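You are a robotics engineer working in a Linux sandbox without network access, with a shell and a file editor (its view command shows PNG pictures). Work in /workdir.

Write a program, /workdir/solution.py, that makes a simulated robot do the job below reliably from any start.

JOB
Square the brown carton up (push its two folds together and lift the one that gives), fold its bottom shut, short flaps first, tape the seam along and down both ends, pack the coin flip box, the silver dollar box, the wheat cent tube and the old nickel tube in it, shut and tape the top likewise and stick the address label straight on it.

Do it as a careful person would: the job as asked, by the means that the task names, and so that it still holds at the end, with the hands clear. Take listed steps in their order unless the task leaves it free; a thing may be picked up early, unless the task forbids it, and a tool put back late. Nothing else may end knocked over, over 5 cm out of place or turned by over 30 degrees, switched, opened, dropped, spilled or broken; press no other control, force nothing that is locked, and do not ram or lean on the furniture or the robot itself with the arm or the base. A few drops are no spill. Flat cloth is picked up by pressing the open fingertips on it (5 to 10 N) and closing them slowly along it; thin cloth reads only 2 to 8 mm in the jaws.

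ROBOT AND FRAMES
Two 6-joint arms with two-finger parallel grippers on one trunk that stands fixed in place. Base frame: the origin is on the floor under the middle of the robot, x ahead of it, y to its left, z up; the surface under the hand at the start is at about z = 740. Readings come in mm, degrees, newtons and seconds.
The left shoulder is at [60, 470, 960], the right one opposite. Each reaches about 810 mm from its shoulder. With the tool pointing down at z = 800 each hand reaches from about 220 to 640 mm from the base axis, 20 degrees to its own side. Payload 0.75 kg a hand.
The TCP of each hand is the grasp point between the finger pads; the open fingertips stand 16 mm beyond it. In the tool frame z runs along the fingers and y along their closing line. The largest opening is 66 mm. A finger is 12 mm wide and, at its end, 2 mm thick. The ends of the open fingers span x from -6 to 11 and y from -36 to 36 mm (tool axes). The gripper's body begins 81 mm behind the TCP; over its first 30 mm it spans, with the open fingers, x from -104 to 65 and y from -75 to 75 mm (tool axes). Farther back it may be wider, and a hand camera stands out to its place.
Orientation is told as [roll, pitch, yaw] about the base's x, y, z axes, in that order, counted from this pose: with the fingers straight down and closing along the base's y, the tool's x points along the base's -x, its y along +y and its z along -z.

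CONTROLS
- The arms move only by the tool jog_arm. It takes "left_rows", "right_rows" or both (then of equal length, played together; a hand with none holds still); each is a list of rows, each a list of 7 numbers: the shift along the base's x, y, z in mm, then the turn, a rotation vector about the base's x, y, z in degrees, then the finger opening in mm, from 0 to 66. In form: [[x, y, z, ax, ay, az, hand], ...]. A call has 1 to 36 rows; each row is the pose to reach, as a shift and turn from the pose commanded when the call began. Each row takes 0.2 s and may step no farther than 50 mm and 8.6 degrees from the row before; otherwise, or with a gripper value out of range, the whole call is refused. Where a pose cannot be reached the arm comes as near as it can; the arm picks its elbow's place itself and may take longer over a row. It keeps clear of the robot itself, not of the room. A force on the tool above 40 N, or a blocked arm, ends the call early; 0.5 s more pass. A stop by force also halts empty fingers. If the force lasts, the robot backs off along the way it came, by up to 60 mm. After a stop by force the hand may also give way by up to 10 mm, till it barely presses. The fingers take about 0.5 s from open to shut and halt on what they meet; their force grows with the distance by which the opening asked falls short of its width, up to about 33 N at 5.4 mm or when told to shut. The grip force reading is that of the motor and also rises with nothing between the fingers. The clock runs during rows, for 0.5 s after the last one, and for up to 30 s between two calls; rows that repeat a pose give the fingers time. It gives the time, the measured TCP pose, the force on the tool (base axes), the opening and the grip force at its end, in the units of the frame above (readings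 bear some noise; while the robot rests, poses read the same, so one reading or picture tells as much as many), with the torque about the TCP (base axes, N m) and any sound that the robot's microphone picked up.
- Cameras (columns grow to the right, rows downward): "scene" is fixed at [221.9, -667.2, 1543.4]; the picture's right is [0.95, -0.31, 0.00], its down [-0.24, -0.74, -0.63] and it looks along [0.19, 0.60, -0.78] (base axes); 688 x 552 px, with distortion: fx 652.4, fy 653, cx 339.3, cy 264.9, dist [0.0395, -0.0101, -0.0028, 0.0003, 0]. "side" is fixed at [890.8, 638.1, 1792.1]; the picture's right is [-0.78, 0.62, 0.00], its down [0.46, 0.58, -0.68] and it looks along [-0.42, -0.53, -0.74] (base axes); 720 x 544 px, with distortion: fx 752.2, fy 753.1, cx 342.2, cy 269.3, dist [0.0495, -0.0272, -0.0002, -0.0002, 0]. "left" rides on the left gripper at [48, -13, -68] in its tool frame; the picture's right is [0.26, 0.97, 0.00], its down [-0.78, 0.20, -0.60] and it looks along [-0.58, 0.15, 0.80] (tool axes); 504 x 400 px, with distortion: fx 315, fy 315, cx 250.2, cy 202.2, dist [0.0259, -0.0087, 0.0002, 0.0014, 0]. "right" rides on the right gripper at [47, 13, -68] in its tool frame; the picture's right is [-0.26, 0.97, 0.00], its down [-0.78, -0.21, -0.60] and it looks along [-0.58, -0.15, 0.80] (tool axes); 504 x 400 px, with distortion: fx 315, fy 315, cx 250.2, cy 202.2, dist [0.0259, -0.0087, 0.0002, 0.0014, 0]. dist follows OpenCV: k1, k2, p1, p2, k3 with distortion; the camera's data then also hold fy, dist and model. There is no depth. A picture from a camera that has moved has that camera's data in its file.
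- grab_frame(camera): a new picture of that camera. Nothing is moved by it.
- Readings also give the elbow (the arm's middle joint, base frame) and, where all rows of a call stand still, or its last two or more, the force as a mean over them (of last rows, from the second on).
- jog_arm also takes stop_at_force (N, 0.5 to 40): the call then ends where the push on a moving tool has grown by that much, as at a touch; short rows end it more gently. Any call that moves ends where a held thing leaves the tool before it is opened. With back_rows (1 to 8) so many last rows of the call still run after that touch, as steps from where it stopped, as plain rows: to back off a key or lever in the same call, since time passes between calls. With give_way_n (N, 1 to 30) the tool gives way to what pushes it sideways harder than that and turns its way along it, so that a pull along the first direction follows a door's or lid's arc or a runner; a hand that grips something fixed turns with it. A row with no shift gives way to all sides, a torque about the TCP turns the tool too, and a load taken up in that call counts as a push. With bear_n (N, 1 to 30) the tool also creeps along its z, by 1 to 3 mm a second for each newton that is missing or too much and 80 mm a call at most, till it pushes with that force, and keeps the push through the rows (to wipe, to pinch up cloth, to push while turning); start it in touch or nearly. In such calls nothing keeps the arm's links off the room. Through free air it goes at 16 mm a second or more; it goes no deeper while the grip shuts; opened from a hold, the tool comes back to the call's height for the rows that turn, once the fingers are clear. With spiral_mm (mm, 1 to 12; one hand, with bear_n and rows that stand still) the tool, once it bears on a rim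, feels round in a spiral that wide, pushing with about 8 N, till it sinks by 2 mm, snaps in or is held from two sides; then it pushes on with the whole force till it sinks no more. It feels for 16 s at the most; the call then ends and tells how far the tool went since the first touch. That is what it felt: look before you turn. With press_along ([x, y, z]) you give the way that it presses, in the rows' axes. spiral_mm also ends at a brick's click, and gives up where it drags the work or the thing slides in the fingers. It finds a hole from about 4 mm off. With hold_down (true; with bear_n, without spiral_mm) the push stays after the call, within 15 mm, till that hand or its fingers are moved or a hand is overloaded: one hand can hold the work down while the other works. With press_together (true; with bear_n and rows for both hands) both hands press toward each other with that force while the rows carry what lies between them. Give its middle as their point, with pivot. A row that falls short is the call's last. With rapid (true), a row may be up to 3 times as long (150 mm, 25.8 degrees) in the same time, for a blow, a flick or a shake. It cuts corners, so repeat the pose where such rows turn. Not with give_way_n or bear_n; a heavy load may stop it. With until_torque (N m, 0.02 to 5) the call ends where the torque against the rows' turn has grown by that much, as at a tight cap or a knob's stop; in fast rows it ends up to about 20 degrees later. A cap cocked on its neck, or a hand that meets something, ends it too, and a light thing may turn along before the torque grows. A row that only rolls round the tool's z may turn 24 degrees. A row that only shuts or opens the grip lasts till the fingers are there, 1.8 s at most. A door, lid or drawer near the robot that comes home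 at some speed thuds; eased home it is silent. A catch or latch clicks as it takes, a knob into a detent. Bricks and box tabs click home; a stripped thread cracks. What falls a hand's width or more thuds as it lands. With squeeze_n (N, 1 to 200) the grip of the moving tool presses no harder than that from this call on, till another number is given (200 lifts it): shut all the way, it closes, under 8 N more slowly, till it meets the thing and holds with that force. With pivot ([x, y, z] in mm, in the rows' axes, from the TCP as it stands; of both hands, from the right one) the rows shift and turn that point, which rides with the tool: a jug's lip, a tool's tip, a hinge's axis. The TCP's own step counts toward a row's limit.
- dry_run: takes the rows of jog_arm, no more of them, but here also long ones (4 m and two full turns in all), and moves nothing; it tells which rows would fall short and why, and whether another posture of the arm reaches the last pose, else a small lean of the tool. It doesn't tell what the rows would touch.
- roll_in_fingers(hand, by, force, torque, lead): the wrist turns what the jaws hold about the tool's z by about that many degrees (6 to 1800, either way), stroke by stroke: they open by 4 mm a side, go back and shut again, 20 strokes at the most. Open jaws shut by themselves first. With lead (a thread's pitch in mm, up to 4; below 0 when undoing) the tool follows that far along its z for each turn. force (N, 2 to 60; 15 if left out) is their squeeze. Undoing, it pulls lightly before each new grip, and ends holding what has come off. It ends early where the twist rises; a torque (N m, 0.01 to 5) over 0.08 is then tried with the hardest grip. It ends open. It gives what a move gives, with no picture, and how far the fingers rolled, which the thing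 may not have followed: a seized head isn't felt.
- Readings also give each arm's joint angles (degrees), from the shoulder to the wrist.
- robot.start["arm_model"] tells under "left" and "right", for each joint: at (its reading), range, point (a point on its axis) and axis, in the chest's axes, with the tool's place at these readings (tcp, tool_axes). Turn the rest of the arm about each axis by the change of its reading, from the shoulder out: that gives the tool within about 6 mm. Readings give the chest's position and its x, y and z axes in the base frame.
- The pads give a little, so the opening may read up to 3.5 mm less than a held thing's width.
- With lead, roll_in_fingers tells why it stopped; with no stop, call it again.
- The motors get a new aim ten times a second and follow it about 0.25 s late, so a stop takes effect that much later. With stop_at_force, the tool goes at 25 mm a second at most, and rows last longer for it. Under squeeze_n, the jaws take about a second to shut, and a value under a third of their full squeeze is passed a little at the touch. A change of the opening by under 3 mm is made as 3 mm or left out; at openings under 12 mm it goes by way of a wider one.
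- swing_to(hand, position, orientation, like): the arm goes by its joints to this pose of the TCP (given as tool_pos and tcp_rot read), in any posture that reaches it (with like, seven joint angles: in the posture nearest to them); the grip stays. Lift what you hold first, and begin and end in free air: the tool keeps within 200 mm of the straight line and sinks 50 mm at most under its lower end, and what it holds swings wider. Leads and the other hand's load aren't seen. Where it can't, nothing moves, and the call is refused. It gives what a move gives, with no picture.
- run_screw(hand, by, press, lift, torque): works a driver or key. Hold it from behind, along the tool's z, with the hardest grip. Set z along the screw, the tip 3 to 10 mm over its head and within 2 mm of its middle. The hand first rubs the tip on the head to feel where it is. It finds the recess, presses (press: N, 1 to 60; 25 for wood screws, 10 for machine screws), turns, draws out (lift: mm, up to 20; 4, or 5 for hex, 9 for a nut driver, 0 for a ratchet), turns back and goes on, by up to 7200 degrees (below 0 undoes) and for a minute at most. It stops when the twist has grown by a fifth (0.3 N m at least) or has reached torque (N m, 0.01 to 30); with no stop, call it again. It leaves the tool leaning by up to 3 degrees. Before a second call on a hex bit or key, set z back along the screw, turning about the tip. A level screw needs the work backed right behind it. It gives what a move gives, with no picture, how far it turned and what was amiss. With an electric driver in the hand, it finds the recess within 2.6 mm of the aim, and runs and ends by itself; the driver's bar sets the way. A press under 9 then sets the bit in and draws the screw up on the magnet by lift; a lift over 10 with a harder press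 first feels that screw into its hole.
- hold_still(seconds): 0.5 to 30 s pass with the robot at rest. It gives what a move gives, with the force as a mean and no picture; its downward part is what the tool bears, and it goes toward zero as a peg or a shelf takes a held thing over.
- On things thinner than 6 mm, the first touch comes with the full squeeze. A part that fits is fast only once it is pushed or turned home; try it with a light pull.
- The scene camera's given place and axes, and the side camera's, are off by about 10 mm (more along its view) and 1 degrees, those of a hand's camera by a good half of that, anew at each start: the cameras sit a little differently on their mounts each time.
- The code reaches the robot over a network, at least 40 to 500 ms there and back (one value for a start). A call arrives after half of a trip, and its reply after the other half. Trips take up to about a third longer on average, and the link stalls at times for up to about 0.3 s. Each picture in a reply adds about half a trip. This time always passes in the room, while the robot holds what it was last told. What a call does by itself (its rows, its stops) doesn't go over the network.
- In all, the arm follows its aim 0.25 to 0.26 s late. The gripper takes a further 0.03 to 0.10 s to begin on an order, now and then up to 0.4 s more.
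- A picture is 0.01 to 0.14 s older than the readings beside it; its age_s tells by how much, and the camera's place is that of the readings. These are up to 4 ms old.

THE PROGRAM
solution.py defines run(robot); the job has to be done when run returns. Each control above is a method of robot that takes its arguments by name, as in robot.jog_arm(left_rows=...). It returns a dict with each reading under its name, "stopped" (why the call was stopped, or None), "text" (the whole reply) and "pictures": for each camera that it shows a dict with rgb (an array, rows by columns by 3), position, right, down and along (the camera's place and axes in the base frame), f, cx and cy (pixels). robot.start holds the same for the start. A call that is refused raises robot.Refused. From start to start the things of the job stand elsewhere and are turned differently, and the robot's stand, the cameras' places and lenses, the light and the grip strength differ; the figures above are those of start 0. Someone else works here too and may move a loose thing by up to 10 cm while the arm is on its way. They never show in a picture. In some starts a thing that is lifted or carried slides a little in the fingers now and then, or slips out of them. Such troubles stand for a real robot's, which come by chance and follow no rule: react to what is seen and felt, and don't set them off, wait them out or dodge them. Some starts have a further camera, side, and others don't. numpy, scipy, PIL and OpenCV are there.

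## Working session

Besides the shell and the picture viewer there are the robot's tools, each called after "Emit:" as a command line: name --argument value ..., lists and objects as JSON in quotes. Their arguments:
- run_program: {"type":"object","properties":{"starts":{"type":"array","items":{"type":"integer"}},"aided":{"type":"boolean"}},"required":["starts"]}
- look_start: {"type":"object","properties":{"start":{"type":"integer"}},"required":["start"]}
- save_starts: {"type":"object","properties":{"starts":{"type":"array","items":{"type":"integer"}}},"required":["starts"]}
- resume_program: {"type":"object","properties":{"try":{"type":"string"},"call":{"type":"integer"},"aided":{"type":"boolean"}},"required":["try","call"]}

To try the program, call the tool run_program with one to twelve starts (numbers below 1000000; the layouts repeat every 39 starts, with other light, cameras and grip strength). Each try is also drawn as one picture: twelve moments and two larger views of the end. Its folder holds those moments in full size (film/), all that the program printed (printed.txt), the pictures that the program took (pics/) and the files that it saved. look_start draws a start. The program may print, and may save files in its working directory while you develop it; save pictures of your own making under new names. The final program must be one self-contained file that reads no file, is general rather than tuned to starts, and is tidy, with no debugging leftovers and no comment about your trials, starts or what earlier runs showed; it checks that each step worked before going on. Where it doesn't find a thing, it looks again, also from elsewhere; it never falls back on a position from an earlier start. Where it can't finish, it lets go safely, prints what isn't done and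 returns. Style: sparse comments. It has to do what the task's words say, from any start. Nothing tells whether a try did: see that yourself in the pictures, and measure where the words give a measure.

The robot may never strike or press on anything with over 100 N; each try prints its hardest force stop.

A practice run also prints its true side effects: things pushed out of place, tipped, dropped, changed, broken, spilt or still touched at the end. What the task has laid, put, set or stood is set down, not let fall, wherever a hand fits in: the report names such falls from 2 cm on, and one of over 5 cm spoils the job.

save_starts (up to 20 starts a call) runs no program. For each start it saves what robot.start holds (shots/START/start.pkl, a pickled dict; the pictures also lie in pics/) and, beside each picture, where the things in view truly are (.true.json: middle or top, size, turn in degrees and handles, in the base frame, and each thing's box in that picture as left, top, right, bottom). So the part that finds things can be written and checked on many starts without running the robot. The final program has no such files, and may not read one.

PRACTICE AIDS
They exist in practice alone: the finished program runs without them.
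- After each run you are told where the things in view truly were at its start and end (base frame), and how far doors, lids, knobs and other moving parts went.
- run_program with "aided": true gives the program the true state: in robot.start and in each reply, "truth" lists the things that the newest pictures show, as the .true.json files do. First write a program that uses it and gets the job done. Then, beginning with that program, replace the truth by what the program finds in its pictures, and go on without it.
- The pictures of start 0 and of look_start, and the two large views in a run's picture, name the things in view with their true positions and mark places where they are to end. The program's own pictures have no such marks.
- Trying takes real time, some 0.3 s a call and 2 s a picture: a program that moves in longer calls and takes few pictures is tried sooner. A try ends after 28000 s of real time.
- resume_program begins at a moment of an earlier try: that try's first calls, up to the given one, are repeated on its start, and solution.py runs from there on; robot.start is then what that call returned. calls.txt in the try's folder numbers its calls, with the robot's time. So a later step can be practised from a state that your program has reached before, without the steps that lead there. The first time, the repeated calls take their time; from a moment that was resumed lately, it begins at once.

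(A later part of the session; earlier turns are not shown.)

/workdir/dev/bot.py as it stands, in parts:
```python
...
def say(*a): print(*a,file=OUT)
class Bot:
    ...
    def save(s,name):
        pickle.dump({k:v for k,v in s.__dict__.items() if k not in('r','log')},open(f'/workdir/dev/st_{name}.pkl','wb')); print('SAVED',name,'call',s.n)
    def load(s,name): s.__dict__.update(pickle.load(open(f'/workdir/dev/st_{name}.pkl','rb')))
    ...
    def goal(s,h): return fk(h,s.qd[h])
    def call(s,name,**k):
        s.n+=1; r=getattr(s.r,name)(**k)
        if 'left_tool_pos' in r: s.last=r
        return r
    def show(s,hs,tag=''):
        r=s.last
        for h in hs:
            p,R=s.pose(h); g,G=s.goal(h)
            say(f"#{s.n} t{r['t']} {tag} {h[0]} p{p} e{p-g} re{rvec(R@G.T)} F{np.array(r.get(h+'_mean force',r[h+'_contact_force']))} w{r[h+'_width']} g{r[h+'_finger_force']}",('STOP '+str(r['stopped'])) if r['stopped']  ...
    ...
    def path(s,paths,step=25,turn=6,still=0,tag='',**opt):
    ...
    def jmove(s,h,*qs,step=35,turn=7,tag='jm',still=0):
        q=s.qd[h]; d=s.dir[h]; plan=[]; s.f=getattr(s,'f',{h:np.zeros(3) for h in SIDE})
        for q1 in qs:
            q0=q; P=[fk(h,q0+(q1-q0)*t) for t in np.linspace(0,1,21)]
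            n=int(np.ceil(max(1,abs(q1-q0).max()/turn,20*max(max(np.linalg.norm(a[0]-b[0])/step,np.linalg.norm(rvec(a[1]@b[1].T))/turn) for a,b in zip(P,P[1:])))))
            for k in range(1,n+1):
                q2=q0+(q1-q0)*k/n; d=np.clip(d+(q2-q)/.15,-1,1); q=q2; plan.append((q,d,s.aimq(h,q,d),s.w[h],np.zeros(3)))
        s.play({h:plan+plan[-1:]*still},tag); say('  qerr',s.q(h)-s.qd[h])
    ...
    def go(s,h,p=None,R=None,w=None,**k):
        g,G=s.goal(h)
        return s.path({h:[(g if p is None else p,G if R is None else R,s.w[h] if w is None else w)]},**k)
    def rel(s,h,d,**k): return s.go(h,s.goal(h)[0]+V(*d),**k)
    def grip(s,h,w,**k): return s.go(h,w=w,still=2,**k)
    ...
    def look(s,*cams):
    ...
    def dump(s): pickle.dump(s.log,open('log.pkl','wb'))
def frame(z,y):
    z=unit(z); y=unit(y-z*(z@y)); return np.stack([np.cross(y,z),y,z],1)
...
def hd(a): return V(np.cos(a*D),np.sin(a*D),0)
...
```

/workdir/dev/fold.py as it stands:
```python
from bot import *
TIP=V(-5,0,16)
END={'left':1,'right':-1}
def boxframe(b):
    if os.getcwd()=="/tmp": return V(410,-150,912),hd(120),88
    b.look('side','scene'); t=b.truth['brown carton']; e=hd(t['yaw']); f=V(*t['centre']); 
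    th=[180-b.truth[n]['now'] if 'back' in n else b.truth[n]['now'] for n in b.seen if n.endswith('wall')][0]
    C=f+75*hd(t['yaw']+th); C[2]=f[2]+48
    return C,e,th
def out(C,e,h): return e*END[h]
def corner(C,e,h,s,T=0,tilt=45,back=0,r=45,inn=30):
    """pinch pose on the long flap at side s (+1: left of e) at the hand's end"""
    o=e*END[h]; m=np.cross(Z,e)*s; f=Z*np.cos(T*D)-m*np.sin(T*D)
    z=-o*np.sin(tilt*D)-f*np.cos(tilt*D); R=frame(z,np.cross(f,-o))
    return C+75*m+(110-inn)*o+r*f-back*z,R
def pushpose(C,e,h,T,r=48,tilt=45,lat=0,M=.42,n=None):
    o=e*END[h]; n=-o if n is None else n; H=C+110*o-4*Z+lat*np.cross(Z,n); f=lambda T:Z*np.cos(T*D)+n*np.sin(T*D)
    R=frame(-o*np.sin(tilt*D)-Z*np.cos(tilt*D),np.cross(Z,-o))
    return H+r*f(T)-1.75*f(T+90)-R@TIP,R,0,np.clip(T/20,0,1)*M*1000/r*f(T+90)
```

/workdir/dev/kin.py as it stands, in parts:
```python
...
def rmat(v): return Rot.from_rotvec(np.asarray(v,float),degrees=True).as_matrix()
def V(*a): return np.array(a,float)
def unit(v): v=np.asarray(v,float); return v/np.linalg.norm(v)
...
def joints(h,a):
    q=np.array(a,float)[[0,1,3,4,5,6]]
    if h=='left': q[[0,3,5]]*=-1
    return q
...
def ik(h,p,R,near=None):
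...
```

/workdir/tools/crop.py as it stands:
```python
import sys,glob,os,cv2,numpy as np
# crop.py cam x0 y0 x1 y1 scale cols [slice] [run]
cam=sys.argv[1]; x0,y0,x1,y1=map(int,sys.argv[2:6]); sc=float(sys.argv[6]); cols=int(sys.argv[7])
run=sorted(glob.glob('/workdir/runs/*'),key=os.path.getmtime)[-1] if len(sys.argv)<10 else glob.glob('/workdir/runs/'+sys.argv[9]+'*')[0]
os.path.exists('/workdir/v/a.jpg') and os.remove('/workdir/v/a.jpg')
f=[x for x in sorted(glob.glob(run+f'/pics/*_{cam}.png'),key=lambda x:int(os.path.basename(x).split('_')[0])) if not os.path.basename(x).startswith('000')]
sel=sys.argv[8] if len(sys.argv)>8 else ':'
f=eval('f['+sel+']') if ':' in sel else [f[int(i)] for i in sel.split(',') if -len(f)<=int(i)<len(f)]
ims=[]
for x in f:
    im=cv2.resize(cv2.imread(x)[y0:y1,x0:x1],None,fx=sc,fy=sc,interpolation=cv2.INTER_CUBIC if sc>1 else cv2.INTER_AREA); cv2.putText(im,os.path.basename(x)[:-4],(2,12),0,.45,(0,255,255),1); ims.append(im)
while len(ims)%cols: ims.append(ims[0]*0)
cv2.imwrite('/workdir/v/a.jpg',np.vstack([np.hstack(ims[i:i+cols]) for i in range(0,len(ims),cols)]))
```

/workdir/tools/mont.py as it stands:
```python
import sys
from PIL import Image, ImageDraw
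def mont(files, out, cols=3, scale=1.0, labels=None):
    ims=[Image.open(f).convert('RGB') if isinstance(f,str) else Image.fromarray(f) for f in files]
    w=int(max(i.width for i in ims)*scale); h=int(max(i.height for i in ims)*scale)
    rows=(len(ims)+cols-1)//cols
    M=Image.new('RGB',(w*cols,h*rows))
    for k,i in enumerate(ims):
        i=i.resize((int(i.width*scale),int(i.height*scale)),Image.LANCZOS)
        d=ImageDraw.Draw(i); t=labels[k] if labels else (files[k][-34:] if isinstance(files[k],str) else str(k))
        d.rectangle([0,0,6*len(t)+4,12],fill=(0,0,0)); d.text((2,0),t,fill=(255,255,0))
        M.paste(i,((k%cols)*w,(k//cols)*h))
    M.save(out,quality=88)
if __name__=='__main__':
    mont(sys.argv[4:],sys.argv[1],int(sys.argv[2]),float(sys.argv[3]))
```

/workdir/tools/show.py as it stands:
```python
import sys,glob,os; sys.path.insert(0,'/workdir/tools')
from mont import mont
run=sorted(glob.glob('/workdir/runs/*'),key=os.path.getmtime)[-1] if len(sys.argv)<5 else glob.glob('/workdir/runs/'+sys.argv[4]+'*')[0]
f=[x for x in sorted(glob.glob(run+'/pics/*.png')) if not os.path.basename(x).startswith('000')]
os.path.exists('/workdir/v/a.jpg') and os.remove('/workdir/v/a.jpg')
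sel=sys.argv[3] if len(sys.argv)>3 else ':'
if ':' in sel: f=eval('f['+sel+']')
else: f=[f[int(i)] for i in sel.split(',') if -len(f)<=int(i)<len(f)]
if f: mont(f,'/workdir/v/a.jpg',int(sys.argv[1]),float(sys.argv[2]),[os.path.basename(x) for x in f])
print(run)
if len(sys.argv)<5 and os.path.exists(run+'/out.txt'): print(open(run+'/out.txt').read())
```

View /workdir/v/a.jpg

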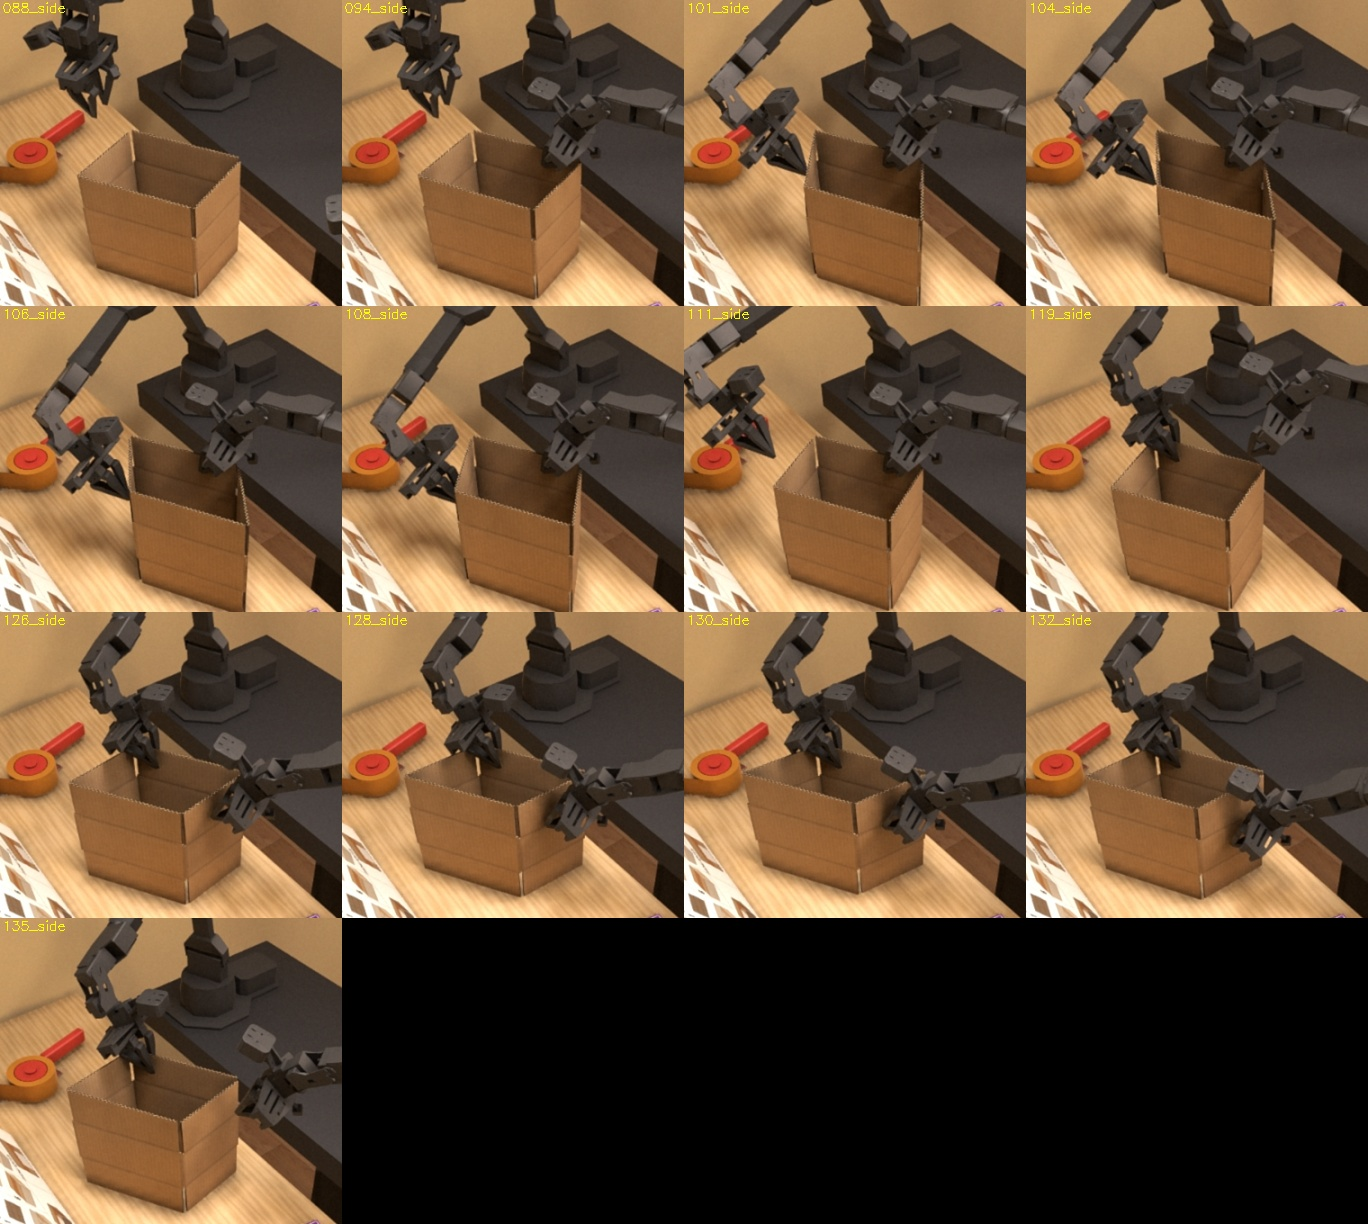

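```bash
cd /workdir; cat >> dev/fold.py <<'E'
def fold(b,name,sg,Tsw=45,Tend=115,M=420,r=60,watch=True,hz=.15,lat=0):
    b.pic('side'); t=b.truth['brown carton '+name+' flap']; H=V(*t['pivot']); n=unit(np.cross(t['axis'],Z)); T0=t['now']
    def e(T): return Z*np.cos(T*D)+n*np.sin(T*D)
    def pin(T,r,w=0,f=V(0,0,0)): return (H+r*e(T),frame(-e(T),sg*e(T+90)),w,f)
    far=-pin(0,0)[1][:,0]; H=H+lat*far
    def F(T): h=hz*np.cos(T*D); return M/(r-16)*(h*n-Z)/(np.sin(T*D)+h*np.cos(T*D))
    def tip(T,tl,w,ln=0):
        R=rmat(ln*np.cross(far,Z))@frame(-e(tl),sg*e(tl+90)); p=H+(r-16)*e(T)-1.75*e(T+90)
        return (p-R@V(0,-sg*w/2,16),R,w,F(T))
    g,G=b.goal('right'); p,R=pin(T0,100)[:2]; top=H[2]+115
    b.jmove('right',ik('right',V(*(.5*(g+p))[:2],top),R)); b.path({'right':[(p,R,30),pin(T0,r,30)]},still=1); b.grip('right',0)
    def rep(T):
        if watch: b.show(['right'],f'T{T}'); b.look('side')
    Ts=np.linspace(T0,Tsw,int((Tsw-T0)/4)+2)[1:]
    b.path({'right':[pin(t,r,0,-3*Z+(F(Tsw)+3*Z)*np.clip((t-Tsw+20)/20,0,1)) for t in Ts]},still=2); rep(Tsw)
    b.path({'right':[tip(Tsw+2*i,Tsw-2*i,w) for i,w in((1,13),(2,16),(3,20))]},still=2); rep(Tsw+6)
    b.path({'right':[tip(Tsw+6+3*i,Tsw-6-5*i,w) for i,w in((1,25),(2,30),(3,35),(4,40))]},still=2); rep(Tsw+18)
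    Ts=np.arange(Tsw+23,90,5)
    b.path({'right':[tip(T,max(0,Tsw-30-4*i),44,2*i) for i,T in enumerate(Ts)]},still=2); rep(Ts[-1])
    b.path({'right':[tip(T,0,44,10) for T in np.linspace(Ts[-1],Tend,6)[1:]]},still=2); rep(Tend)
    p,R=tip(Tend-25,0,44,10)[:2]
    b.path({'right':[(p,R,44),(p+85*Z,R,44)]},step=12); b.look('side')
E
cat > solution.py <<'E'
import sys; sys.path.insert(0,'/workdir/dev')
from fold import *
def run(robot):
    b=Bot(robot,0); b.load('g1'); b.last=robot.start; b.verbose=False
    fold(b,'left bottom',1,lat=15)
    fold(b,'right bottom',-1,lat=15)
    b.pic('scene'); b.save('h'); b.dump()
E
cat > tools/dry.py <<'E'
import sys,pickle,json,os,runpy; sys.path.insert(0,'/workdir/dev'); os.chdir('/tmp')
import bot
from bot import *
st=pickle.load(open('/workdir/shots/0/start.pkl','rb'))
class R: start=st
Bot.call=lambda s,name,**k:(setattr(s,'n',s.n+1),dict(st,stopped=None,text=''))[1]
Bot.qread=lambda s,h:(s.qd[h]-s.off[h]) if hasattr(s,'qd') else joints(h,st[h+'_joint angles'])
Bot.show=lambda *a,**k:0; Bot.save=lambda *a:0; Bot.dump=lambda s:print('dry ok',s.n,'calls')
def pic(s,c):
    s.n+=1; s.seen=[]
    for t in json.load(open('/workdir/shots/0/pics/000_side.true.json'))['things']: s.truth.setdefault(t['name'],t)
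Bot.pic=pic
runpy.run_path('/workdir/solution.py')['run'](R())
os.remove('/tmp/out.txt')
E
python3 tools/dry.py
```

```text
dry ok 125 calls
```

Emit:
resume_program --try "034_start0" --call 92 --aided true

```text
start 0: the program ran to its end; ended at 154 s after 33 calls; force stops 0; side effects: none; picture: runs/038_start0/film.png
truly, at the start (base frame, mm): brown carton middle [442.0, -169.0, 742.0], turned -94.0 degrees; coin flip box middle [390.0, 138.0, 768.0], turned -101.0 degrees; brown carton inside top [400.0, -166.0, 818.0], turned -94.0 degrees; silver dollar box middle [300.0, 156.0, 761.0], turned -101.0 degrees; wheat cent tube middle [376.0, 288.0, 762.0], turned -101.0 degrees; old nickel tube middle [364.0, 229.0, 762.0], turned -101.0 degrees; address label middle [564.0, 96.0, 815.0], turned -111.0 degrees; goods board middle [360.0, 207.0, 744.0], turned -101.0 degrees; brown carton left bottom flap middle [362.0, -129.0, 748.0], turned to 0.0 degrees (shut 90.0, open 0.0); brown carton front bottom flap middle [356.0, -164.0, 742.0], turned to 0.0 degrees (shut 90.0, open 0.0); brown carton left wall middle [444.0, -134.0, 748.0], turned to 2.0 degrees (shut 90.0, open 0.0); brown carton back bottom flap middle [347.0, -313.0, 751.0], turned to 0.0 degrees (shut 90.0, open 0.0); brown carton back wall middle [433.0, -319.0, 751.0], turned to 178.0 degrees (shut 90.0, open 0.0); label feeder middle [588.0, 87.0, 777.0], turned -111.0 degrees; brown carton left top flap middle [526.0, -139.0, 748.0], turned to 0.0 degrees (shut 90.0, open 0.0); brown carton right bottom flap middle [348.0, -349.0, 744.0], turned to -0.0 degrees (shut 90.0, open 0.0)
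truly, at the end (base frame, mm): brown carton middle [477.0, -50.0, 864.0], turned 147.0 degrees; coin flip box middle [390.0, 140.0, 768.0], turned -102.0 degrees; brown carton inside top [435.0, -114.0, 906.0], turned 147.0 degrees; silver dollar box middle [300.0, 156.0, 761.0], turned -101.0 degrees; wheat cent tube middle [376.0, 288.0, 762.0], turned -101.0 degrees; old nickel tube middle [364.0, 229.0, 762.0], turned -101.0 degrees; address label middle [564.0, 96.0, 815.0], turned -111.0 degrees; brown carton right bottom flap middle [367.0, -72.0, 923.0], turned to 67.6 degrees (shut 90.0, open 0.0); brown carton front bottom flap middle [477.0, -49.0, 950.0], turned to -1.4 degrees (shut 90.0, open 0.0); brown carton back bottom flap middle [387.0, -176.0, 950.0], turned to -1.5 degrees (shut 90.0, open 0.0); brown carton left bottom flap middle [498.0, -153.0, 924.0], turned to 65.7 degrees (shut 90.0, open 0.0); brown carton right wall middle [338.0, -52.0, 864.0], turned to 87.3 degrees (shut 90.0, open 0.0); brown carton back wall middle [388.0, -175.0, 864.0], turned to 92.7 degrees (shut 90.0, open 0.0); brown carton left wall middle [526.0, -173.0, 864.0], turned to 87.3 degrees (shut 90.0, open 0.0); brown carton right top flap middle [338.0, -51.0, 782.0], turned to -0.0 degrees (shut 90.0, open 0.0); brown carton front top flap middle [476.0, -50.0, 778.0], turned to 0.6 degrees (shut 90.0, open 0.0)
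truly, parts that move: brown carton left bottom flap turns from 90 (shut) to 0 (open) degrees: 0 at the start, 0 to 125.4 on the way, 65.7 at the end; brown carton front bottom flap turns from 90 (shut) to 0 (open) degrees: 0 at the start, -4.5 to 0 on the way, -1.4 at the end; brown carton left wall turns from 90 (shut) to 0 (open) degrees: 2 at the start, 2 to 87.5 on the way, 87.3 at the end; brown carton back bottom flap turns from 90 (shut) to 0 (open) degrees: 0 at the start, -1.5 to 0 on the way, -1.5 at the end; brown carton back wall turns from 90 (shut) to 0 (open) degrees: 178 at the start, 92.5 to 178 on the way, 92.7 at the end; brown carton left top flap turns from 90 (shut) to 0 (open) degrees: 0 at the start, 0 to 0 on the way, 0 at the end; brown carton right bottom flap turns from 90 (shut) to 0 (open) degrees: -0 at the start, -0 to 127.8 on the way, 67.6 at the end; brown carton right wall turns from 90 (shut) to 0 (open) degrees: 82.2 at the start, 82.2 to 87.5 on the way, 87.3 at the end
SAVED h call 125
```

```bash
cd /workdir; python3 tools/show.py 4 0.5 0:0 | grep -v qerr | sed 's/brown carton//; s/ bt=-\?[01],//; s/ [lrf]t=-\?[01],//g'; python3 tools/crop.py side 130 20 450 320 1 4 1:8
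```

```text
/workdir/runs/038_start0
#97 t123.8 T45 r p[ 491.3 -128.4  954.5] e[-4.7  6.1  4. ] re[ 0.4 -0.4  0.8] F[-1.1  1.9 18. ] w2.7 g32.7 
#98 LOOK [474, -54, 864] y150 t90, bb=-1, bw=97, fb=-4, ft=3, lb=49, lw=83, rb=18, rw=83
#99 t125.7 T51 r p[ 487.1 -128.1  942.4] e[-2.1  1.3 -0.8] re[0.  0.3 0.6] F[ 0.2 -0.4  6.4] w20.7 g2.7 
#100 LOOK [474, -55, 864] y149 t90, bb=-1, bw=96, fb=-4, lb=54, lw=84, rb=18, rw=84
#101 t127.6 T63 r p[ 479.9 -123.   937.1] e[-0.  -0.6 -1. ] re[-0.4 -0.2  0.5] F[-3.2 -4.4  7.5] w40.5 g1.7 
#102 LOOK [475, -52, 864] y148 t90, bb=-1, bw=94, fb=-3, lb=64, lw=86, rb=18, rw=86
#103 t129.8 T88 r p[ 475.6 -125.1  921.9] e[-0.4 -2.8 -5.2] re[-0.7  0.2  0.4] F[5.7 4.6 3.8] w44.5 g0.3 
#104 LOOK [474, -52, 864] y147 t90, bb=-1, bw=92, fb=-2, lb=94, lw=88, rb=18, rw=88
#105 t132.0 T115 r p[ 477.5 -128.7  897. ] e[-0.8 -4.1 -9.7] re[-1.1  1.   0.1] F[1.  1.  6.1] w44.2 g0.0 
#106 LOOK [473, -52, 864] y147 t90, bb=-1, bw=92, fb=-2, lb=125, lw=88, rb=18
#108 LOOK [477, -52, 864] y147 t90, bb=-1, bw=93, fb=-1, lb=66, lw=87, rb=18, rw=87
#113 t142.7 T45 r p[382.4 -66.8 948.4] e[ 0.1 -0.5 -2. ] re[-0.3 -0.  -0.1] F[-5.3 -2.9 11.4] w2.4 g33.2 
#114 LOOK [476, -49, 864] y148 t90, bb=-1, bw=93, fb=-1, lb=66, lw=87, rb=46, rw=87
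#115 t144.5 T51 r p[387.8 -71.9 937.5] e[-1.5 -0.7 -5.7] re[-0.8  0.2 -0.1] F[5.2 5.8 5.3] w21.1 g2.6 
#116 LOOK [476, -49, 864] y148 t90, bb=-1, bw=93, fb=-1, lb=66, lw=87, rb=54, rw=87
#117 t146.4 T63 r p[395.  -77.3 933.9] e[-3.7  0.5 -4.3] re[-0.6  0.6  0. ] F[3.9 6.  5.5] w40.8 g1.6 
#118 LOOK [477, -50, 864] y148 t90, bb=-1, bw=93, fb=-1, lb=66, lw=87, rb=64, rw=87
#119 t148.6 T88 r p[395.7 -80.8 923.7] e[-4.5  0.8 -3.5] re[-0.2  0.5  0. ] F[4.2 6.3 5.2] w43.9 g0.8 
#120 LOOK [476, -52, 864] y148 t90, bb=-2, bw=93, fb=-1, lb=66, lw=87, rb=93, rw=87
#121 t150.8 T115 r p[393.2 -80.5 898.8] e[-3.9 -0.4 -7.9] re[-0.7  1.   0.1] F[1.1 1.  6.2] w43.9 g0.0 
#122 LOOK [477, -52, 864] y148 t90, bb=-2, bw=93, fb=-1, lb=66, rb=128, rw=87
#124 LOOK [477, -50, 864] y147 t90, bb=-2, bw=93, fb=-1, lb=66, lw=87, rb=68, rw=87
```

View /workdir/v/a.jpg

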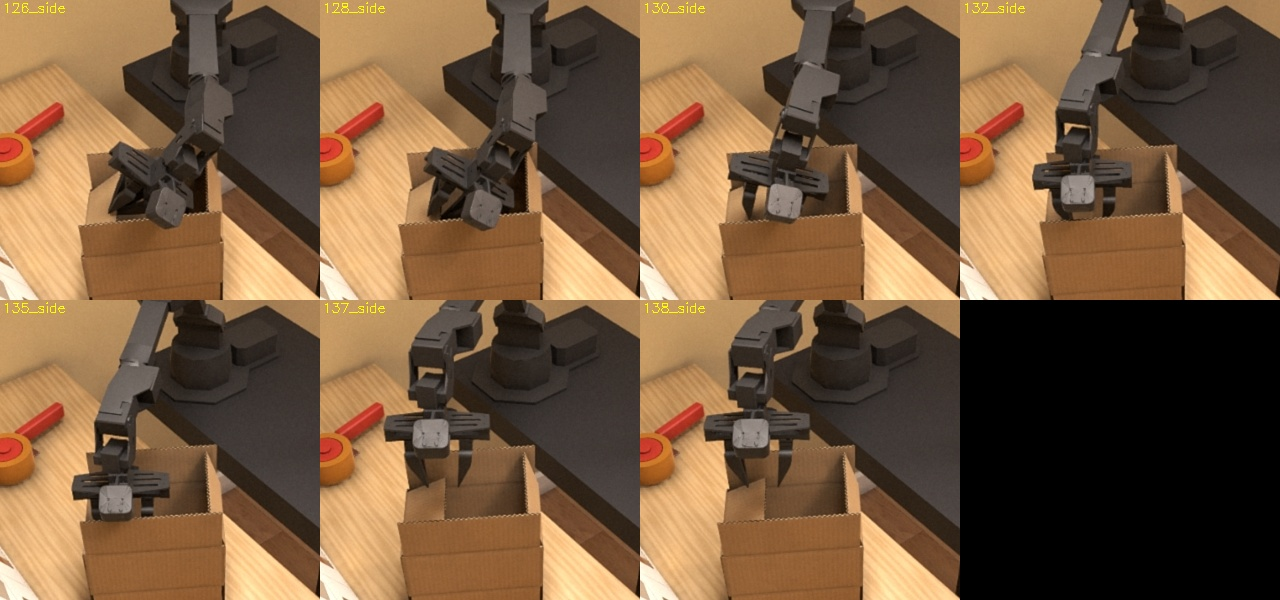

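```bash
cd /workdir; cat > solution.py <<'E'
import sys; sys.path.insert(0,'/workdir/dev')
from fold import *
def run(robot):
    b=Bot(robot,0); b.load('h'); b.last=robot.start; b.verbose=False
    b.go('right',V(400,-330,1050)); h='left'
    for s in(1,-1):
        C,e,th=boxframe(b)
        if os.getcwd()=='/tmp': C,e=V(432,-112,912),hd(147)
        k=dict(tilt=60,r=52,inn=25)
        p,R=corner(C,e,h,s,back=70,**k); b.jmove(h,ik(h,p+20*Z,R)); b.path({h:[(p,R,30),(*corner(C,e,h,s,**k),30)]},still=1); b.grip(h,0); say('pinch',h,b.last[h+'_width'])
        T0=0
        for T in(10,20,35,50,65):
            b.path({h:[(*corner(C,e,h,s,t,**k),0,-5*Z) for t in range(T0+5,T+1,5)]},still=2); T0=T; b.show([h]); say('  Te',round(b.last['left_torque']@e,2)); b.look('side')
        b.path({h:[(*corner(C,e,h,s,t,**k),0) for t in range(60,34,-5)]+[(*corner(C,e,h,s,30,**k),30),(*corner(C,e,h,s,30,back=70,**k),30)]}); b.look('side')
    b.save('i'); b.dump()
E
python3 tools/dry.py
```

```text
dry ok 156 calls
```

Emit:
resume_program --try "038_start0" --call 125 --aided true

```text
start 0: the program crashed; ended at 170 s after 12 calls; force stops 0; side effects: swap carton back bottom is still touched; picture: runs/039_start0/film.png
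truly, at the start (base frame, mm): brown carton middle [442.0, -169.0, 742.0], turned -94.0 degrees; coin flip box middle [390.0, 138.0, 768.0], turned -101.0 degrees; brown carton inside top [400.0, -166.0, 818.0], turned -94.0 degrees; silver dollar box middle [300.0, 156.0, 761.0], turned -101.0 degrees; wheat cent tube middle [376.0, 288.0, 762.0], turned -101.0 degrees; old nickel tube middle [364.0, 229.0, 762.0], turned -101.0 degrees; address label middle [564.0, 96.0, 815.0], turned -111.0 degrees; goods board middle [360.0, 207.0, 744.0], turned -101.0 degrees; brown carton left bottom flap middle [362.0, -129.0, 748.0], turned to 0.0 degrees (shut 90.0, open 0.0); brown carton front bottom flap middle [356.0, -164.0, 742.0], turned to 0.0 degrees (shut 90.0, open 0.0); brown carton left wall middle [444.0, -134.0, 748.0], turned to 2.0 degrees (shut 90.0, open 0.0); brown carton back bottom flap middle [347.0, -313.0, 751.0], turned to 0.0 degrees (shut 90.0, open 0.0); brown carton back wall middle [433.0, -319.0, 751.0], turned to 178.0 degrees (shut 90.0, open 0.0); label feeder middle [588.0, 87.0, 777.0], turned -111.0 degrees; brown carton left top flap middle [526.0, -139.0, 748.0], turned to 0.0 degrees (shut 90.0, open 0.0); brown carton right bottom flap middle [348.0, -349.0, 744.0], turned to -0.0 degrees (shut 90.0, open 0.0)
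truly, at the end (base frame, mm): brown carton middle [494.0, -70.0, 863.0], turned 132.0 degrees; coin flip box middle [390.0, 140.0, 768.0], turned -102.0 degrees; brown carton inside top [437.0, -120.0, 907.0], turned 132.0 degrees; silver dollar box middle [300.0, 156.0, 761.0], turned -101.0 degrees; wheat cent tube middle [376.0, 288.0, 762.0], turned -101.0 degrees; old nickel tube middle [364.0, 229.0, 762.0], turned -101.0 degrees; address label middle [564.0, 96.0, 815.0], turned -111.0 degrees; brown carton right bottom flap middle [387.0, -63.0, 924.0], turned to 68.0 degrees (shut 90.0, open 0.0); brown carton back bottom flap middle [384.0, -168.0, 953.0], turned to 7.0 degrees (shut 90.0, open 0.0); brown carton right wall middle [362.0, -38.0, 865.0], turned to 89.8 degrees (shut 90.0, open 0.0); brown carton back wall middle [379.0, -172.0, 867.0], turned to 90.2 degrees (shut 90.0, open 0.0); brown carton front bottom flap middle [496.0, -68.0, 950.0], turned to -1.4 degrees (shut 90.0, open 0.0); brown carton left bottom flap middle [489.0, -178.0, 925.0], turned to 65.9 degrees (shut 90.0, open 0.0); brown carton right top flap middle [361.0, -39.0, 783.0], turned to -0.0 degrees (shut 90.0, open 0.0); brown carton back top flap middle [378.0, -174.0, 781.0], turned to -0.1 degrees (shut 90.0, open 0.0); brown carton left wall middle [511.0, -205.0, 865.0], turned to 89.8 degrees (shut 90.0, open 0.0)
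truly, parts that move: brown carton left bottom flap turns from 90 (shut) to 0 (open) degrees: 0 at the start, 0 to 125.4 on the way, 65.9 at the end; brown carton front bottom flap turns from 90 (shut) to 0 (open) degrees: 0 at the start, -4.5 to 0 on the way, -1.4 at the end; brown carton left wall turns from 90 (shut) to 0 (open) degrees: 2 at the start, 2 to 89.8 on the way, 89.8 at the end; brown carton back bottom flap turns from 90 (shut) to 0 (open) degrees: 0 at the start, -1.5 to 7 on the way, 7 at the end; brown carton back wall turns from 90 (shut) to 0 (open) degrees: 178 at the start, 90.2 to 178 on the way, 90.2 at the end; brown carton left top flap turns from 90 (shut) to 0 (open) degrees: 0 at the start, 0 to 0 on the way, 0 at the end; brown carton right bottom flap turns from 90 (shut) to 0 (open) degrees: -0 at the start, -0 to 127.8 on the way, 68 at the end; brown carton right wall turns from 90 (shut) to 0 (open) degrees: 82.2 at the start, 82.2 to 89.8 on the way, 89.8 at the end
Traceback (most recent call last):
  File "solution.py", line 13, in run
    b.path({h:[(*corner(C,e,h,s,t,**k),0,-5*Z) for t in range(T0+5,T+1,5)]},still=2); T0=T; b.show([h]); say('  Te',round(b.last['left_torque']@e,2)); b.look('side')
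    ~~~~~~^^^^^^^^^^^^^^^^^^^^^^^^^^^^^^^^^^^^^^^^^^^^^^^^^^^^^^^^^^^^^^^^^^^^^^^^^^
  File "/workdir/dev/bot.py", line 54, in path
    if margin(q2)<0: raise RuntimeError(f'unreachable {h} {p} {torpy(R)} {q2}')
                     ^^^^^^^^^^^^^^^^^^^^^^^^^^^^^^^^^^^^^^^^^^^^^^^^^^^^^^^^^^
RuntimeError: unreachable left [339.3 -99.5 951.8] [-59.2 -41.6  15.1] [ -68.1   29.8   92.8  124.1   16.5 -175.1]
```

```bash
cd /workdir; cat > tools/o.sh <<'E'
python3 /workdir/tools/show.py 4 0.5 0:0 | grep -v qerr | sed 's/brown carton//; s/ bt=-\?[01],\?//; s/ [lrf]t=-\?[01],\?//g; s/ [lb]w=[0-9]*,\?//g'
E
sh tools/o.sh; python3 tools/crop.py side 160 60 480 360 1 5 1,2,3,4,5,6,8,10,12,13
```

```text
/workdir/runs/039_start0
#128 LOOK [477, -50, 864] y147 t90, bb=-2, fb=-1, lb=66, rb=68
pinch left 2.4
#132 t166.6  l p[ 322.9 -120.5  964.1] e[-3.1 -0.6  0.9] re[ 1.  -1.1 -0.9] F[ 1.2 -6.5  3.7] w2.4 g33.1 
  Te -0.28
#133 LOOK [476, -46, 865] y145 t90, bb=6, fb=-1, lb=66, rb=68, rw=90
#134 t168.2  l p[ 324.5 -114.8  964. ] e[-6.2 -2.3  3.2] re[ 2.2 -2.4 -1.9] F[-0.1 -5.2  5.5] w4.1 g32.4 
  Te -0.8
#135 LOOK [478, -45, 864] y144 t90, bb=7, fb=-1, lb=66, rb=68, rw=90
#136 t170.0  l p[ 331.4 -105.4  965.7] e[-6.  -2.9 11.1] re[ 2.6 -4.9 -3. ] F[-1.7 -1.7  8.6] w8.8 g32.8 
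  Te -1.53
#137 LOOK [494, -70, 863] y132 t89, bb=7, fb=-1, lb=66, rb=68, rw=90
```

View /workdir/v/a.jpg

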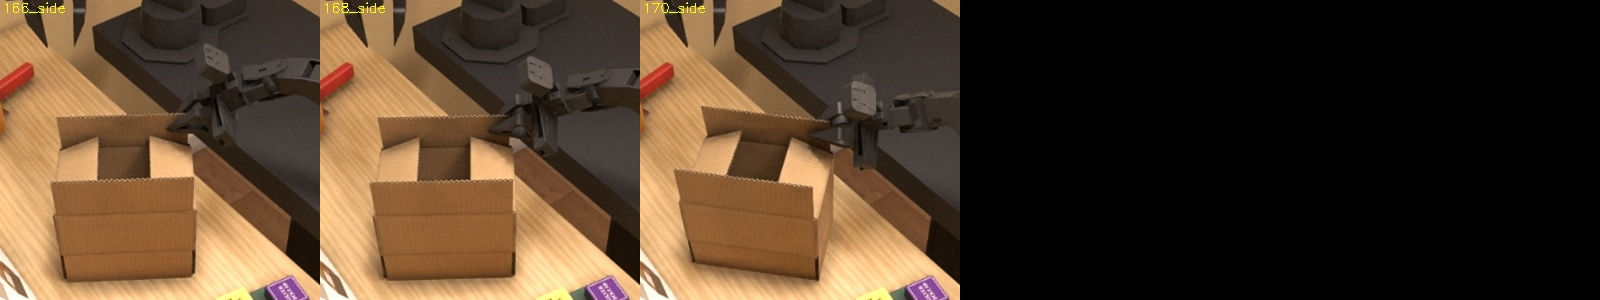

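```bash
cd /workdir; cat > solution.py <<'E'
import sys; sys.path.insert(0,'/workdir/dev')
from fold import *
def run(robot):
    b=Bot(robot,0); b.load('h'); b.last=robot.start; b.verbose=False; b.dec=1; sg=-1
    b.pic('side'); t=b.truth['brown carton right bottom flap']; H=V(*t['pivot']); n=unit(np.cross(t['axis'],Z))
    def e(T): return Z*np.cos(T*D)+n*np.sin(T*D)
    far=-frame(-Z,sg*n)[:,0]; H=H+20*far
    def tip(T,r,tl=0,M=270):
        R=rmat(10*np.cross(far,Z))@frame(-e(tl),sg*e(tl+90)); p=H+r*e(T)-1.75*e(T+90)
        return (p-R@V(0,-sg*2,16),R,0,M/r*unit(e(T+90)-Z)*np.clip((T-66)/50,0,1))
    b.grip('right',0)
    for Tend,r,hold in((125,40,0),(125,40,25),(145,35,0),(165,35,0)):
        b.path({'right':[tip(55,r)]+[tip(T,r,max(0,T-125)/2) for T in range(65,Tend+1,10)]},still=2); b.show(['right']); b.look('side')
        if hold: b.call('hold_still',seconds=hold); b.show(['right']); b.look('side')
        b.path({'right':[tip(T,r,max(0,T-125)/2,0) for T in range(Tend-10,50,-10)]},still=2); b.look('side')
    b.dump()
E
python3 tools/dry.py
```

```text
dry ok 145 calls
```

Emit:
resume_program --try "038_start0" --call 125 --aided true

```text
start 0: the program ran to its end; ended at 208 s after 20 calls; force stops 0; side effects: none; picture: runs/040_start0/film.png
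truly, at the start (base frame, mm): brown carton middle [442.0, -169.0, 742.0], turned -94.0 degrees; coin flip box middle [390.0, 138.0, 768.0], turned -101.0 degrees; brown carton inside top [400.0, -166.0, 818.0], turned -94.0 degrees; silver dollar box middle [300.0, 156.0, 761.0], turned -101.0 degrees; wheat cent tube middle [376.0, 288.0, 762.0], turned -101.0 degrees; old nickel tube middle [364.0, 229.0, 762.0], turned -101.0 degrees; address label middle [564.0, 96.0, 815.0], turned -111.0 degrees; goods board middle [360.0, 207.0, 744.0], turned -101.0 degrees; brown carton left bottom flap middle [362.0, -129.0, 748.0], turned to 0.0 degrees (shut 90.0, open 0.0); brown carton front bottom flap middle [356.0, -164.0, 742.0], turned to 0.0 degrees (shut 90.0, open 0.0); brown carton left wall middle [444.0, -134.0, 748.0], turned to 2.0 degrees (shut 90.0, open 0.0); brown carton back bottom flap middle [347.0, -313.0, 751.0], turned to 0.0 degrees (shut 90.0, open 0.0); brown carton back wall middle [433.0, -319.0, 751.0], turned to 178.0 degrees (shut 90.0, open 0.0); label feeder middle [588.0, 87.0, 777.0], turned -111.0 degrees; brown carton left top flap middle [526.0, -139.0, 748.0], turned to 0.0 degrees (shut 90.0, open 0.0); brown carton right bottom flap middle [348.0, -349.0, 744.0], turned to -0.0 degrees (shut 90.0, open 0.0)
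truly, at the end (base frame, mm): brown carton middle [451.0, -28.0, 864.0], turned 147.0 degrees; coin flip box middle [390.0, 140.0, 768.0], turned -102.0 degrees; brown carton inside top [409.0, -93.0, 906.0], turned 147.0 degrees; silver dollar box middle [300.0, 156.0, 761.0], turned -101.0 degrees; wheat cent tube middle [376.0, 288.0, 762.0], turned -101.0 degrees; old nickel tube middle [364.0, 229.0, 762.0], turned -101.0 degrees; address label middle [564.0, 96.0, 815.0], turned -111.0 degrees; brown carton right bottom flap middle [343.0, -52.0, 911.0], turned to 85.5 degrees (shut 90.0, open 0.0); brown carton front bottom flap middle [451.0, -27.0, 950.0], turned to -1.4 degrees (shut 90.0, open 0.0); brown carton back bottom flap middle [361.0, -154.0, 950.0], turned to -1.4 degrees (shut 90.0, open 0.0); brown carton right wall middle [312.0, -30.0, 864.0], turned to 87.4 degrees (shut 90.0, open 0.0); brown carton left bottom flap middle [472.0, -132.0, 924.0], turned to 65.5 degrees (shut 90.0, open 0.0); brown carton back wall middle [362.0, -154.0, 864.0], turned to 92.6 degrees (shut 90.0, open 0.0); brown carton right top flap middle [312.0, -30.0, 782.0], turned to -0.0 degrees (shut 90.0, open 0.0); brown carton left wall middle [500.0, -152.0, 864.0], turned to 87.4 degrees (shut 90.0, open 0.0); brown carton front top flap middle [450.0, -29.0, 778.0], turned to 0.8 degrees (shut 90.0, open 0.0)
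truly, parts that move: brown carton left bottom flap turns from 90 (shut) to 0 (open) degrees: 0 at the start, 0 to 65.7 on the way, 65.5 at the end; brown carton front bottom flap turns from 90 (shut) to 0 (open) degrees: 0 at the start, -1.4 to 0 on the way, -1.4 at the end; brown carton left wall turns from 90 (shut) to 0 (open) degrees: 2 at the start, 2 to 87.4 on the way, 87.4 at the end; brown carton back bottom flap turns from 90 (shut) to 0 (open) degrees: 0 at the start, -1.5 to 0 on the way, -1.4 at the end; brown carton back wall turns from 90 (shut) to 0 (open) degrees: 178 at the start, 92.6 to 178 on the way, 92.6 at the end; brown carton left top flap turns from 90 (shut) to 0 (open) degrees: 0 at the start, 0 to 0 on the way, 0 at the end; brown carton right bottom flap turns from 90 (shut) to 0 (open) degrees: -0 at the start, -0 to 144 on the way, 85.5 at the end; brown carton right wall turns from 90 (shut) to 0 (open) degrees: 87.3 at the start, 86.6 to 87.4 on the way, 87.4 at the end
```

```bash
cd /workdir; sed -i 's/=-\\?\[01\],\\?/=[-0-9.]*,\\?/g; s/w=\[0-9\]\*/w=[0-9.]*/' tools/o.sh; sh tools/o.sh
```

```text
/workdir/runs/040_start0
#128 t158.9  r p[373.1 -56.3 898.6] e[-4.   1.6 -3.7] re[-0.2  0.4  0.2] F[2.  1.  6.4] w0.0 g25.5 
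#129 LOOK [476, -51, 864] y147 t90, bb=-1.4, fb=-1.4, lb=65.7, rb=133.7, rw=87.4
#131 LOOK [477, -50, 864] y147 t90, bb=-1.4, fb=-1.4, lb=65.7, rb=73.3, rw=87.3
#132 t164.7  r p[372.9 -57.1 897.3] e[-4.2  0.7 -4.9] re[-0.5  0.2  0.2] F[ 0.7 -1.   4.4] w0.0 g25.4 
#133 LOOK [477, -52, 864] y147 t90, bb=-1.4, fb=-1.4, lb=65.7, rb=134.6, rw=87.4
#134 t190.5  r p[372.5 -58.  894.2] e[-4.6 -0.2 -8.1] re[-1.1  0.5  0.2] F[ 0.4 -1.5  3.4] w0.0 g26.3 
#135 LOOK [475, -49, 865] y147 t90, bb=-1.4, fb=-1.4, lb=65.6, rb=135.4, rw=86.8
#137 LOOK [473, -45, 864] y147 t90, bb=-1.4, fb=-1.4, lb=65.6, rb=81.9, rw=87.4
#138 t196.7  r p[360.8 -48.6 890.8] e[-8.6  3.6 -4.7] re[-0.3  0.6  1.2] F[ 1.6 -0.4  4.7] w0.0 g25.8 
#139 LOOK [467, -40, 865] y148 t90, bb=-1.4, fb=-1.4, lb=65.5, rb=144.0, rw=87.0
#141 LOOK [467, -38, 864] y147 t90, bb=-1.4, fb=-1.4, lb=65.5, rb=84.4, rw=87.4
#142 t203.8  r p[350.3 -41.6 883.9] e[-12.6   5.8  -4.8] re[-0.4  0.2  2. ] F[-2.8 -4.8  3. ] w0.0 g26.3 
#143 LOOK [451, -29, 864] y147 t90, bb=-1.4, fb=-1.4, lb=65.5, rb=143.6, rw=86.6
#145 LOOK [451, -28, 864] y147 t90, bb=-1.4, fb=-1.4, lb=65.5, rb=85.5, rw=87.4
```

```bash
cd /workdir; cat >> dev/fold.py <<'E'
def crease(b,name,sg,lat=15,hold=8):
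    b.pic('side'); t=b.truth['brown carton '+name+' flap']; H=V(*t['pivot']); n=unit(np.cross(t['axis'],Z))
    R=frame(-Z,sg*n); far=-R[:,0]; H=H+lat*far; R=rmat(10*np.cross(far,Z))@R
    def P(x,z,w,f=0): return (H+x*n+z*Z-16*R[:,2],R,w,-f*Z)
    g=b.goal('right')[0]; b.path({'right':[(V(*g[:2],H[2]+110),b.goal('right')[1],60),P(10,94,60),P(10,25,60),P(10,-5,60,3),P(10,-28,60,6)]},step=15,still=1); b.show(['right']); b.look('side')
    b.path({'right':[P(8,-28,w,6) for w in(50,40,32,26,20)]},still=2,squeeze_n=12); b.show(['right']); b.look('side')
    b.call('hold_still',seconds=hold)
    b.path({'right':[P(8,-28,50,4),P(8,0,50,0),P(8,94,50)]},step=15,squeeze_n=200); b.look('side')
def longs(b,C,e,tilt=55,M=300):
    m=np.cross(Z,e); k=dict(tilt=tilt,r=62,inn=30); h='left'
    p,R=corner(C,e,h,-1,back=70,**k); b.jmove(h,ik(h,p+20*Z,R)); b.path({h:[(p,R,30),(*corner(C,e,h,-1,**k),30)]},still=1); b.grip(h,0); say('pinch',b.last[h+'_width'])
    Hd=corner(C,e,h,-1,**k)
    RR=frame(-m*np.sin(25*D)-Z*np.cos(25*D),np.cross(Z,-m)); f=lambda T:Z*np.cos(T*D)-m*np.sin(T*D)
    def push(T,r=55,a=-25): return (C+75*m+a*e+r*f(T)-1.75*f(T+90)-RR@TIP,RR,0,np.clip(T/20,0,1)*M/r*f(T+90))
    b.grip('right',0); b.jmove('right',ik('right',push(-20)[0]+60*Z,RR)); b.path({'right':[push(-20)]})
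    for Ts in(range(-10,31,5),range(35,61,5),range(65,91,5)):
        P=[push(T,a=-25-max(0,T-40)*.6) for T in Ts]
        b.path({'right':P,h:[(*Hd,0,-x[3]*V(1,1,0)-3*Z) for x in P]},still=2); b.show(['right',h]); b.look('side')
    g=lambda T:Z*np.cos(T*D)+m*np.sin(T*D); rt=62-16*np.cos(tilt*D)-7*np.sin(tilt*D); at=80-16*np.sin(tilt*D)+7*np.cos(tilt*D)
    def F(T): return -M/rt/np.sin(T*D)*Z
    def tip(T,tl,w):
        R=corner(C,e,h,-1,tl,**k)[1]; sg=np.sign(R[:,1]@g(tl+90))
        return (C-75*m+at*e+rt*g(T)-1.75*g(T+90)-R@V(7,-sg*w/2,16),R,w,F(T))
    Tsw=45
    b.path({h:[(*corner(C,e,h,-1,t,**k),0,-3*Z+(F(Tsw)+3*Z)*np.clip((t-Tsw+20)/20,0,1)) for t in range(5,Tsw+1,5)]},still=2); b.show([h]); b.look('side')
    b.path({h:[tip(Tsw+2*i,Tsw-3*i,w) for i,w in((1,13),(2,18),(3,24),(4,30),(5,36),(6,42),(7,48))]},still=2); b.show([h]); b.look('side')
    b.path({h:[tip(60+5*i,max(0,20-4*i),50) for i in range(7)]},still=2); b.show([h]); b.look('side')
    p,R=tip(90,0,50)[:2]; b.path({h:[(p,R,50,-16*Z)]},still=1); b.rel('right',(0,0,100)); b.show([h]); b.look('side')
E
cat > solution.py <<'E'
import sys; sys.path.insert(0,'/workdir/dev')
from fold import *
def run(robot):
    b=Bot(robot,0); b.load('h'); b.last=robot.start; b.verbose=False
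    crease(b,'right bottom',-1)
    crease(b,'left bottom',1)
    b.go('right',V(370,-250,1050)); C,e,th=boxframe(b); b.save('i')
    if os.getcwd()=='/tmp': C,e=V(432,-112,912),hd(147)
    longs(b,C,e); b.pic('scene')
    b.save('j'); b.dump()
E
python3 tools/dry.py
```

```text
dry ok 164 calls
```

Emit:
resume_program --try "038_start0" --call 125 --aided true

```text
start 0: the program ran to its end; ended at 230 s after 41 calls; force stops 0; side effects: swap carton right bottom is still touched; swap carton front bottom is still touched; picture: runs/041_start0/film.png
truly, at the start (base frame, mm): brown carton middle [442.0, -169.0, 742.0], turned -94.0 degrees; coin flip box middle [390.0, 138.0, 768.0], turned -101.0 degrees; brown carton inside top [400.0, -166.0, 818.0], turned -94.0 degrees; silver dollar box middle [300.0, 156.0, 761.0], turned -101.0 degrees; wheat cent tube middle [376.0, 288.0, 762.0], turned -101.0 degrees; old nickel tube middle [364.0, 229.0, 762.0], turned -101.0 degrees; address label middle [564.0, 96.0, 815.0], turned -111.0 degrees; goods board middle [360.0, 207.0, 744.0], turned -101.0 degrees; brown carton left bottom flap middle [362.0, -129.0, 748.0], turned to 0.0 degrees (shut 90.0, open 0.0); brown carton front bottom flap middle [356.0, -164.0, 742.0], turned to 0.0 degrees (shut 90.0, open 0.0); brown carton left wall middle [444.0, -134.0, 748.0], turned to 2.0 degrees (shut 90.0, open 0.0); brown carton back bottom flap middle [347.0, -313.0, 751.0], turned to 0.0 degrees (shut 90.0, open 0.0); brown carton back wall middle [433.0, -319.0, 751.0], turned to 178.0 degrees (shut 90.0, open 0.0); label feeder middle [588.0, 87.0, 777.0], turned -111.0 degrees; brown carton left top flap middle [526.0, -139.0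, 748.0], turned to 0.0 degrees (shut 90.0, open 0.0); brown carton right bottom flap middle [348.0, -349.0, 744.0], turned to -0.0 degrees (shut 90.0, open 0.0)
truly, at the end (base frame, mm): brown carton middle [484.0, -1.0, 864.0], turned 169.0 degrees; coin flip box middle [390.0, 140.0, 768.0], turned -102.0 degrees; brown carton inside top [470.0, -76.0, 906.0], turned 169.0 degrees; silver dollar box middle [300.0, 156.0, 761.0], turned -101.0 degrees; wheat cent tube middle [376.0, 288.0, 762.0], turned -101.0 degrees; old nickel tube middle [364.0, 229.0, 762.0], turned -101.0 degrees; address label middle [564.0, 96.0, 815.0], turned -111.0 degrees; brown carton right bottom flap middle [394.0, -63.0, 905.0], turned to 94.0 degrees (shut 90.0, open 0.0); brown carton right wall middle [357.0, -55.0, 864.0], turned to 87.4 degrees (shut 90.0, open 0.0); brown carton back bottom flap middle [449.0, -150.0, 950.0], turned to 1.4 degrees (shut 90.0, open 0.0); brown carton front bottom flap middle [477.0, -38.0, 912.0], turned to 90.4 degrees (shut 90.0, open 0.0); brown carton back wall middle [449.0, -151.0, 864.0], turned to 92.6 degrees (shut 90.0, open 0.0); brown carton right top flap middle [357.0, -55.0, 781.0], turned to -0.0 degrees (shut 90.0, open 0.0); brown carton left bottom flap middle [539.0, -88.0, 908.0], turned to 90.1 degrees (shut 90.0, open 0.0); brown carton back top flap middle [449.0, -152.0, 778.0], turned to -1.4 degrees (shut 90.0, open 0.0); brown carton front top flap middle [484.0, -3.0, 778.0], turned to 2.7 degrees (shut 90.0, open 0.0)
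truly, parts that move: brown carton left bottom flap turns from 90 (shut) to 0 (open) degrees: 0 at the start, 0 to 146.2 on the way, 90.1 at the end; brown carton front bottom flap turns from 90 (shut) to 0 (open) degrees: 0 at the start, -1.4 to 90.4 on the way, 90.4 at the end; brown carton left wall turns from 90 (shut) to 0 (open) degrees: 2 at the start, 2 to 90.9 on the way, 87.4 at the end; brown carton back bottom flap turns from 90 (shut) to 0 (open) degrees: 0 at the start, -1.5 to 13.9 on the way, 1.4 at the end; brown carton back wall turns from 90 (shut) to 0 (open) degrees: 178 at the start, 89.1 to 178 on the way, 92.6 at the end; brown carton left top flap turns from 90 (shut) to 0 (open) degrees: 0 at the start, 0 to 0 on the way, 0 at the end; brown carton right bottom flap turns from 90 (shut) to 0 (open) degrees: -0 at the start, -0 to 155.6 on the way, 94 at the end; brown carton right wall turns from 90 (shut) to 0 (open) degrees: 87.3 at the start, 86.7 to 90.9 on the way, 87.4 at the end
SAVED i call 144
SAVED j call 166
```

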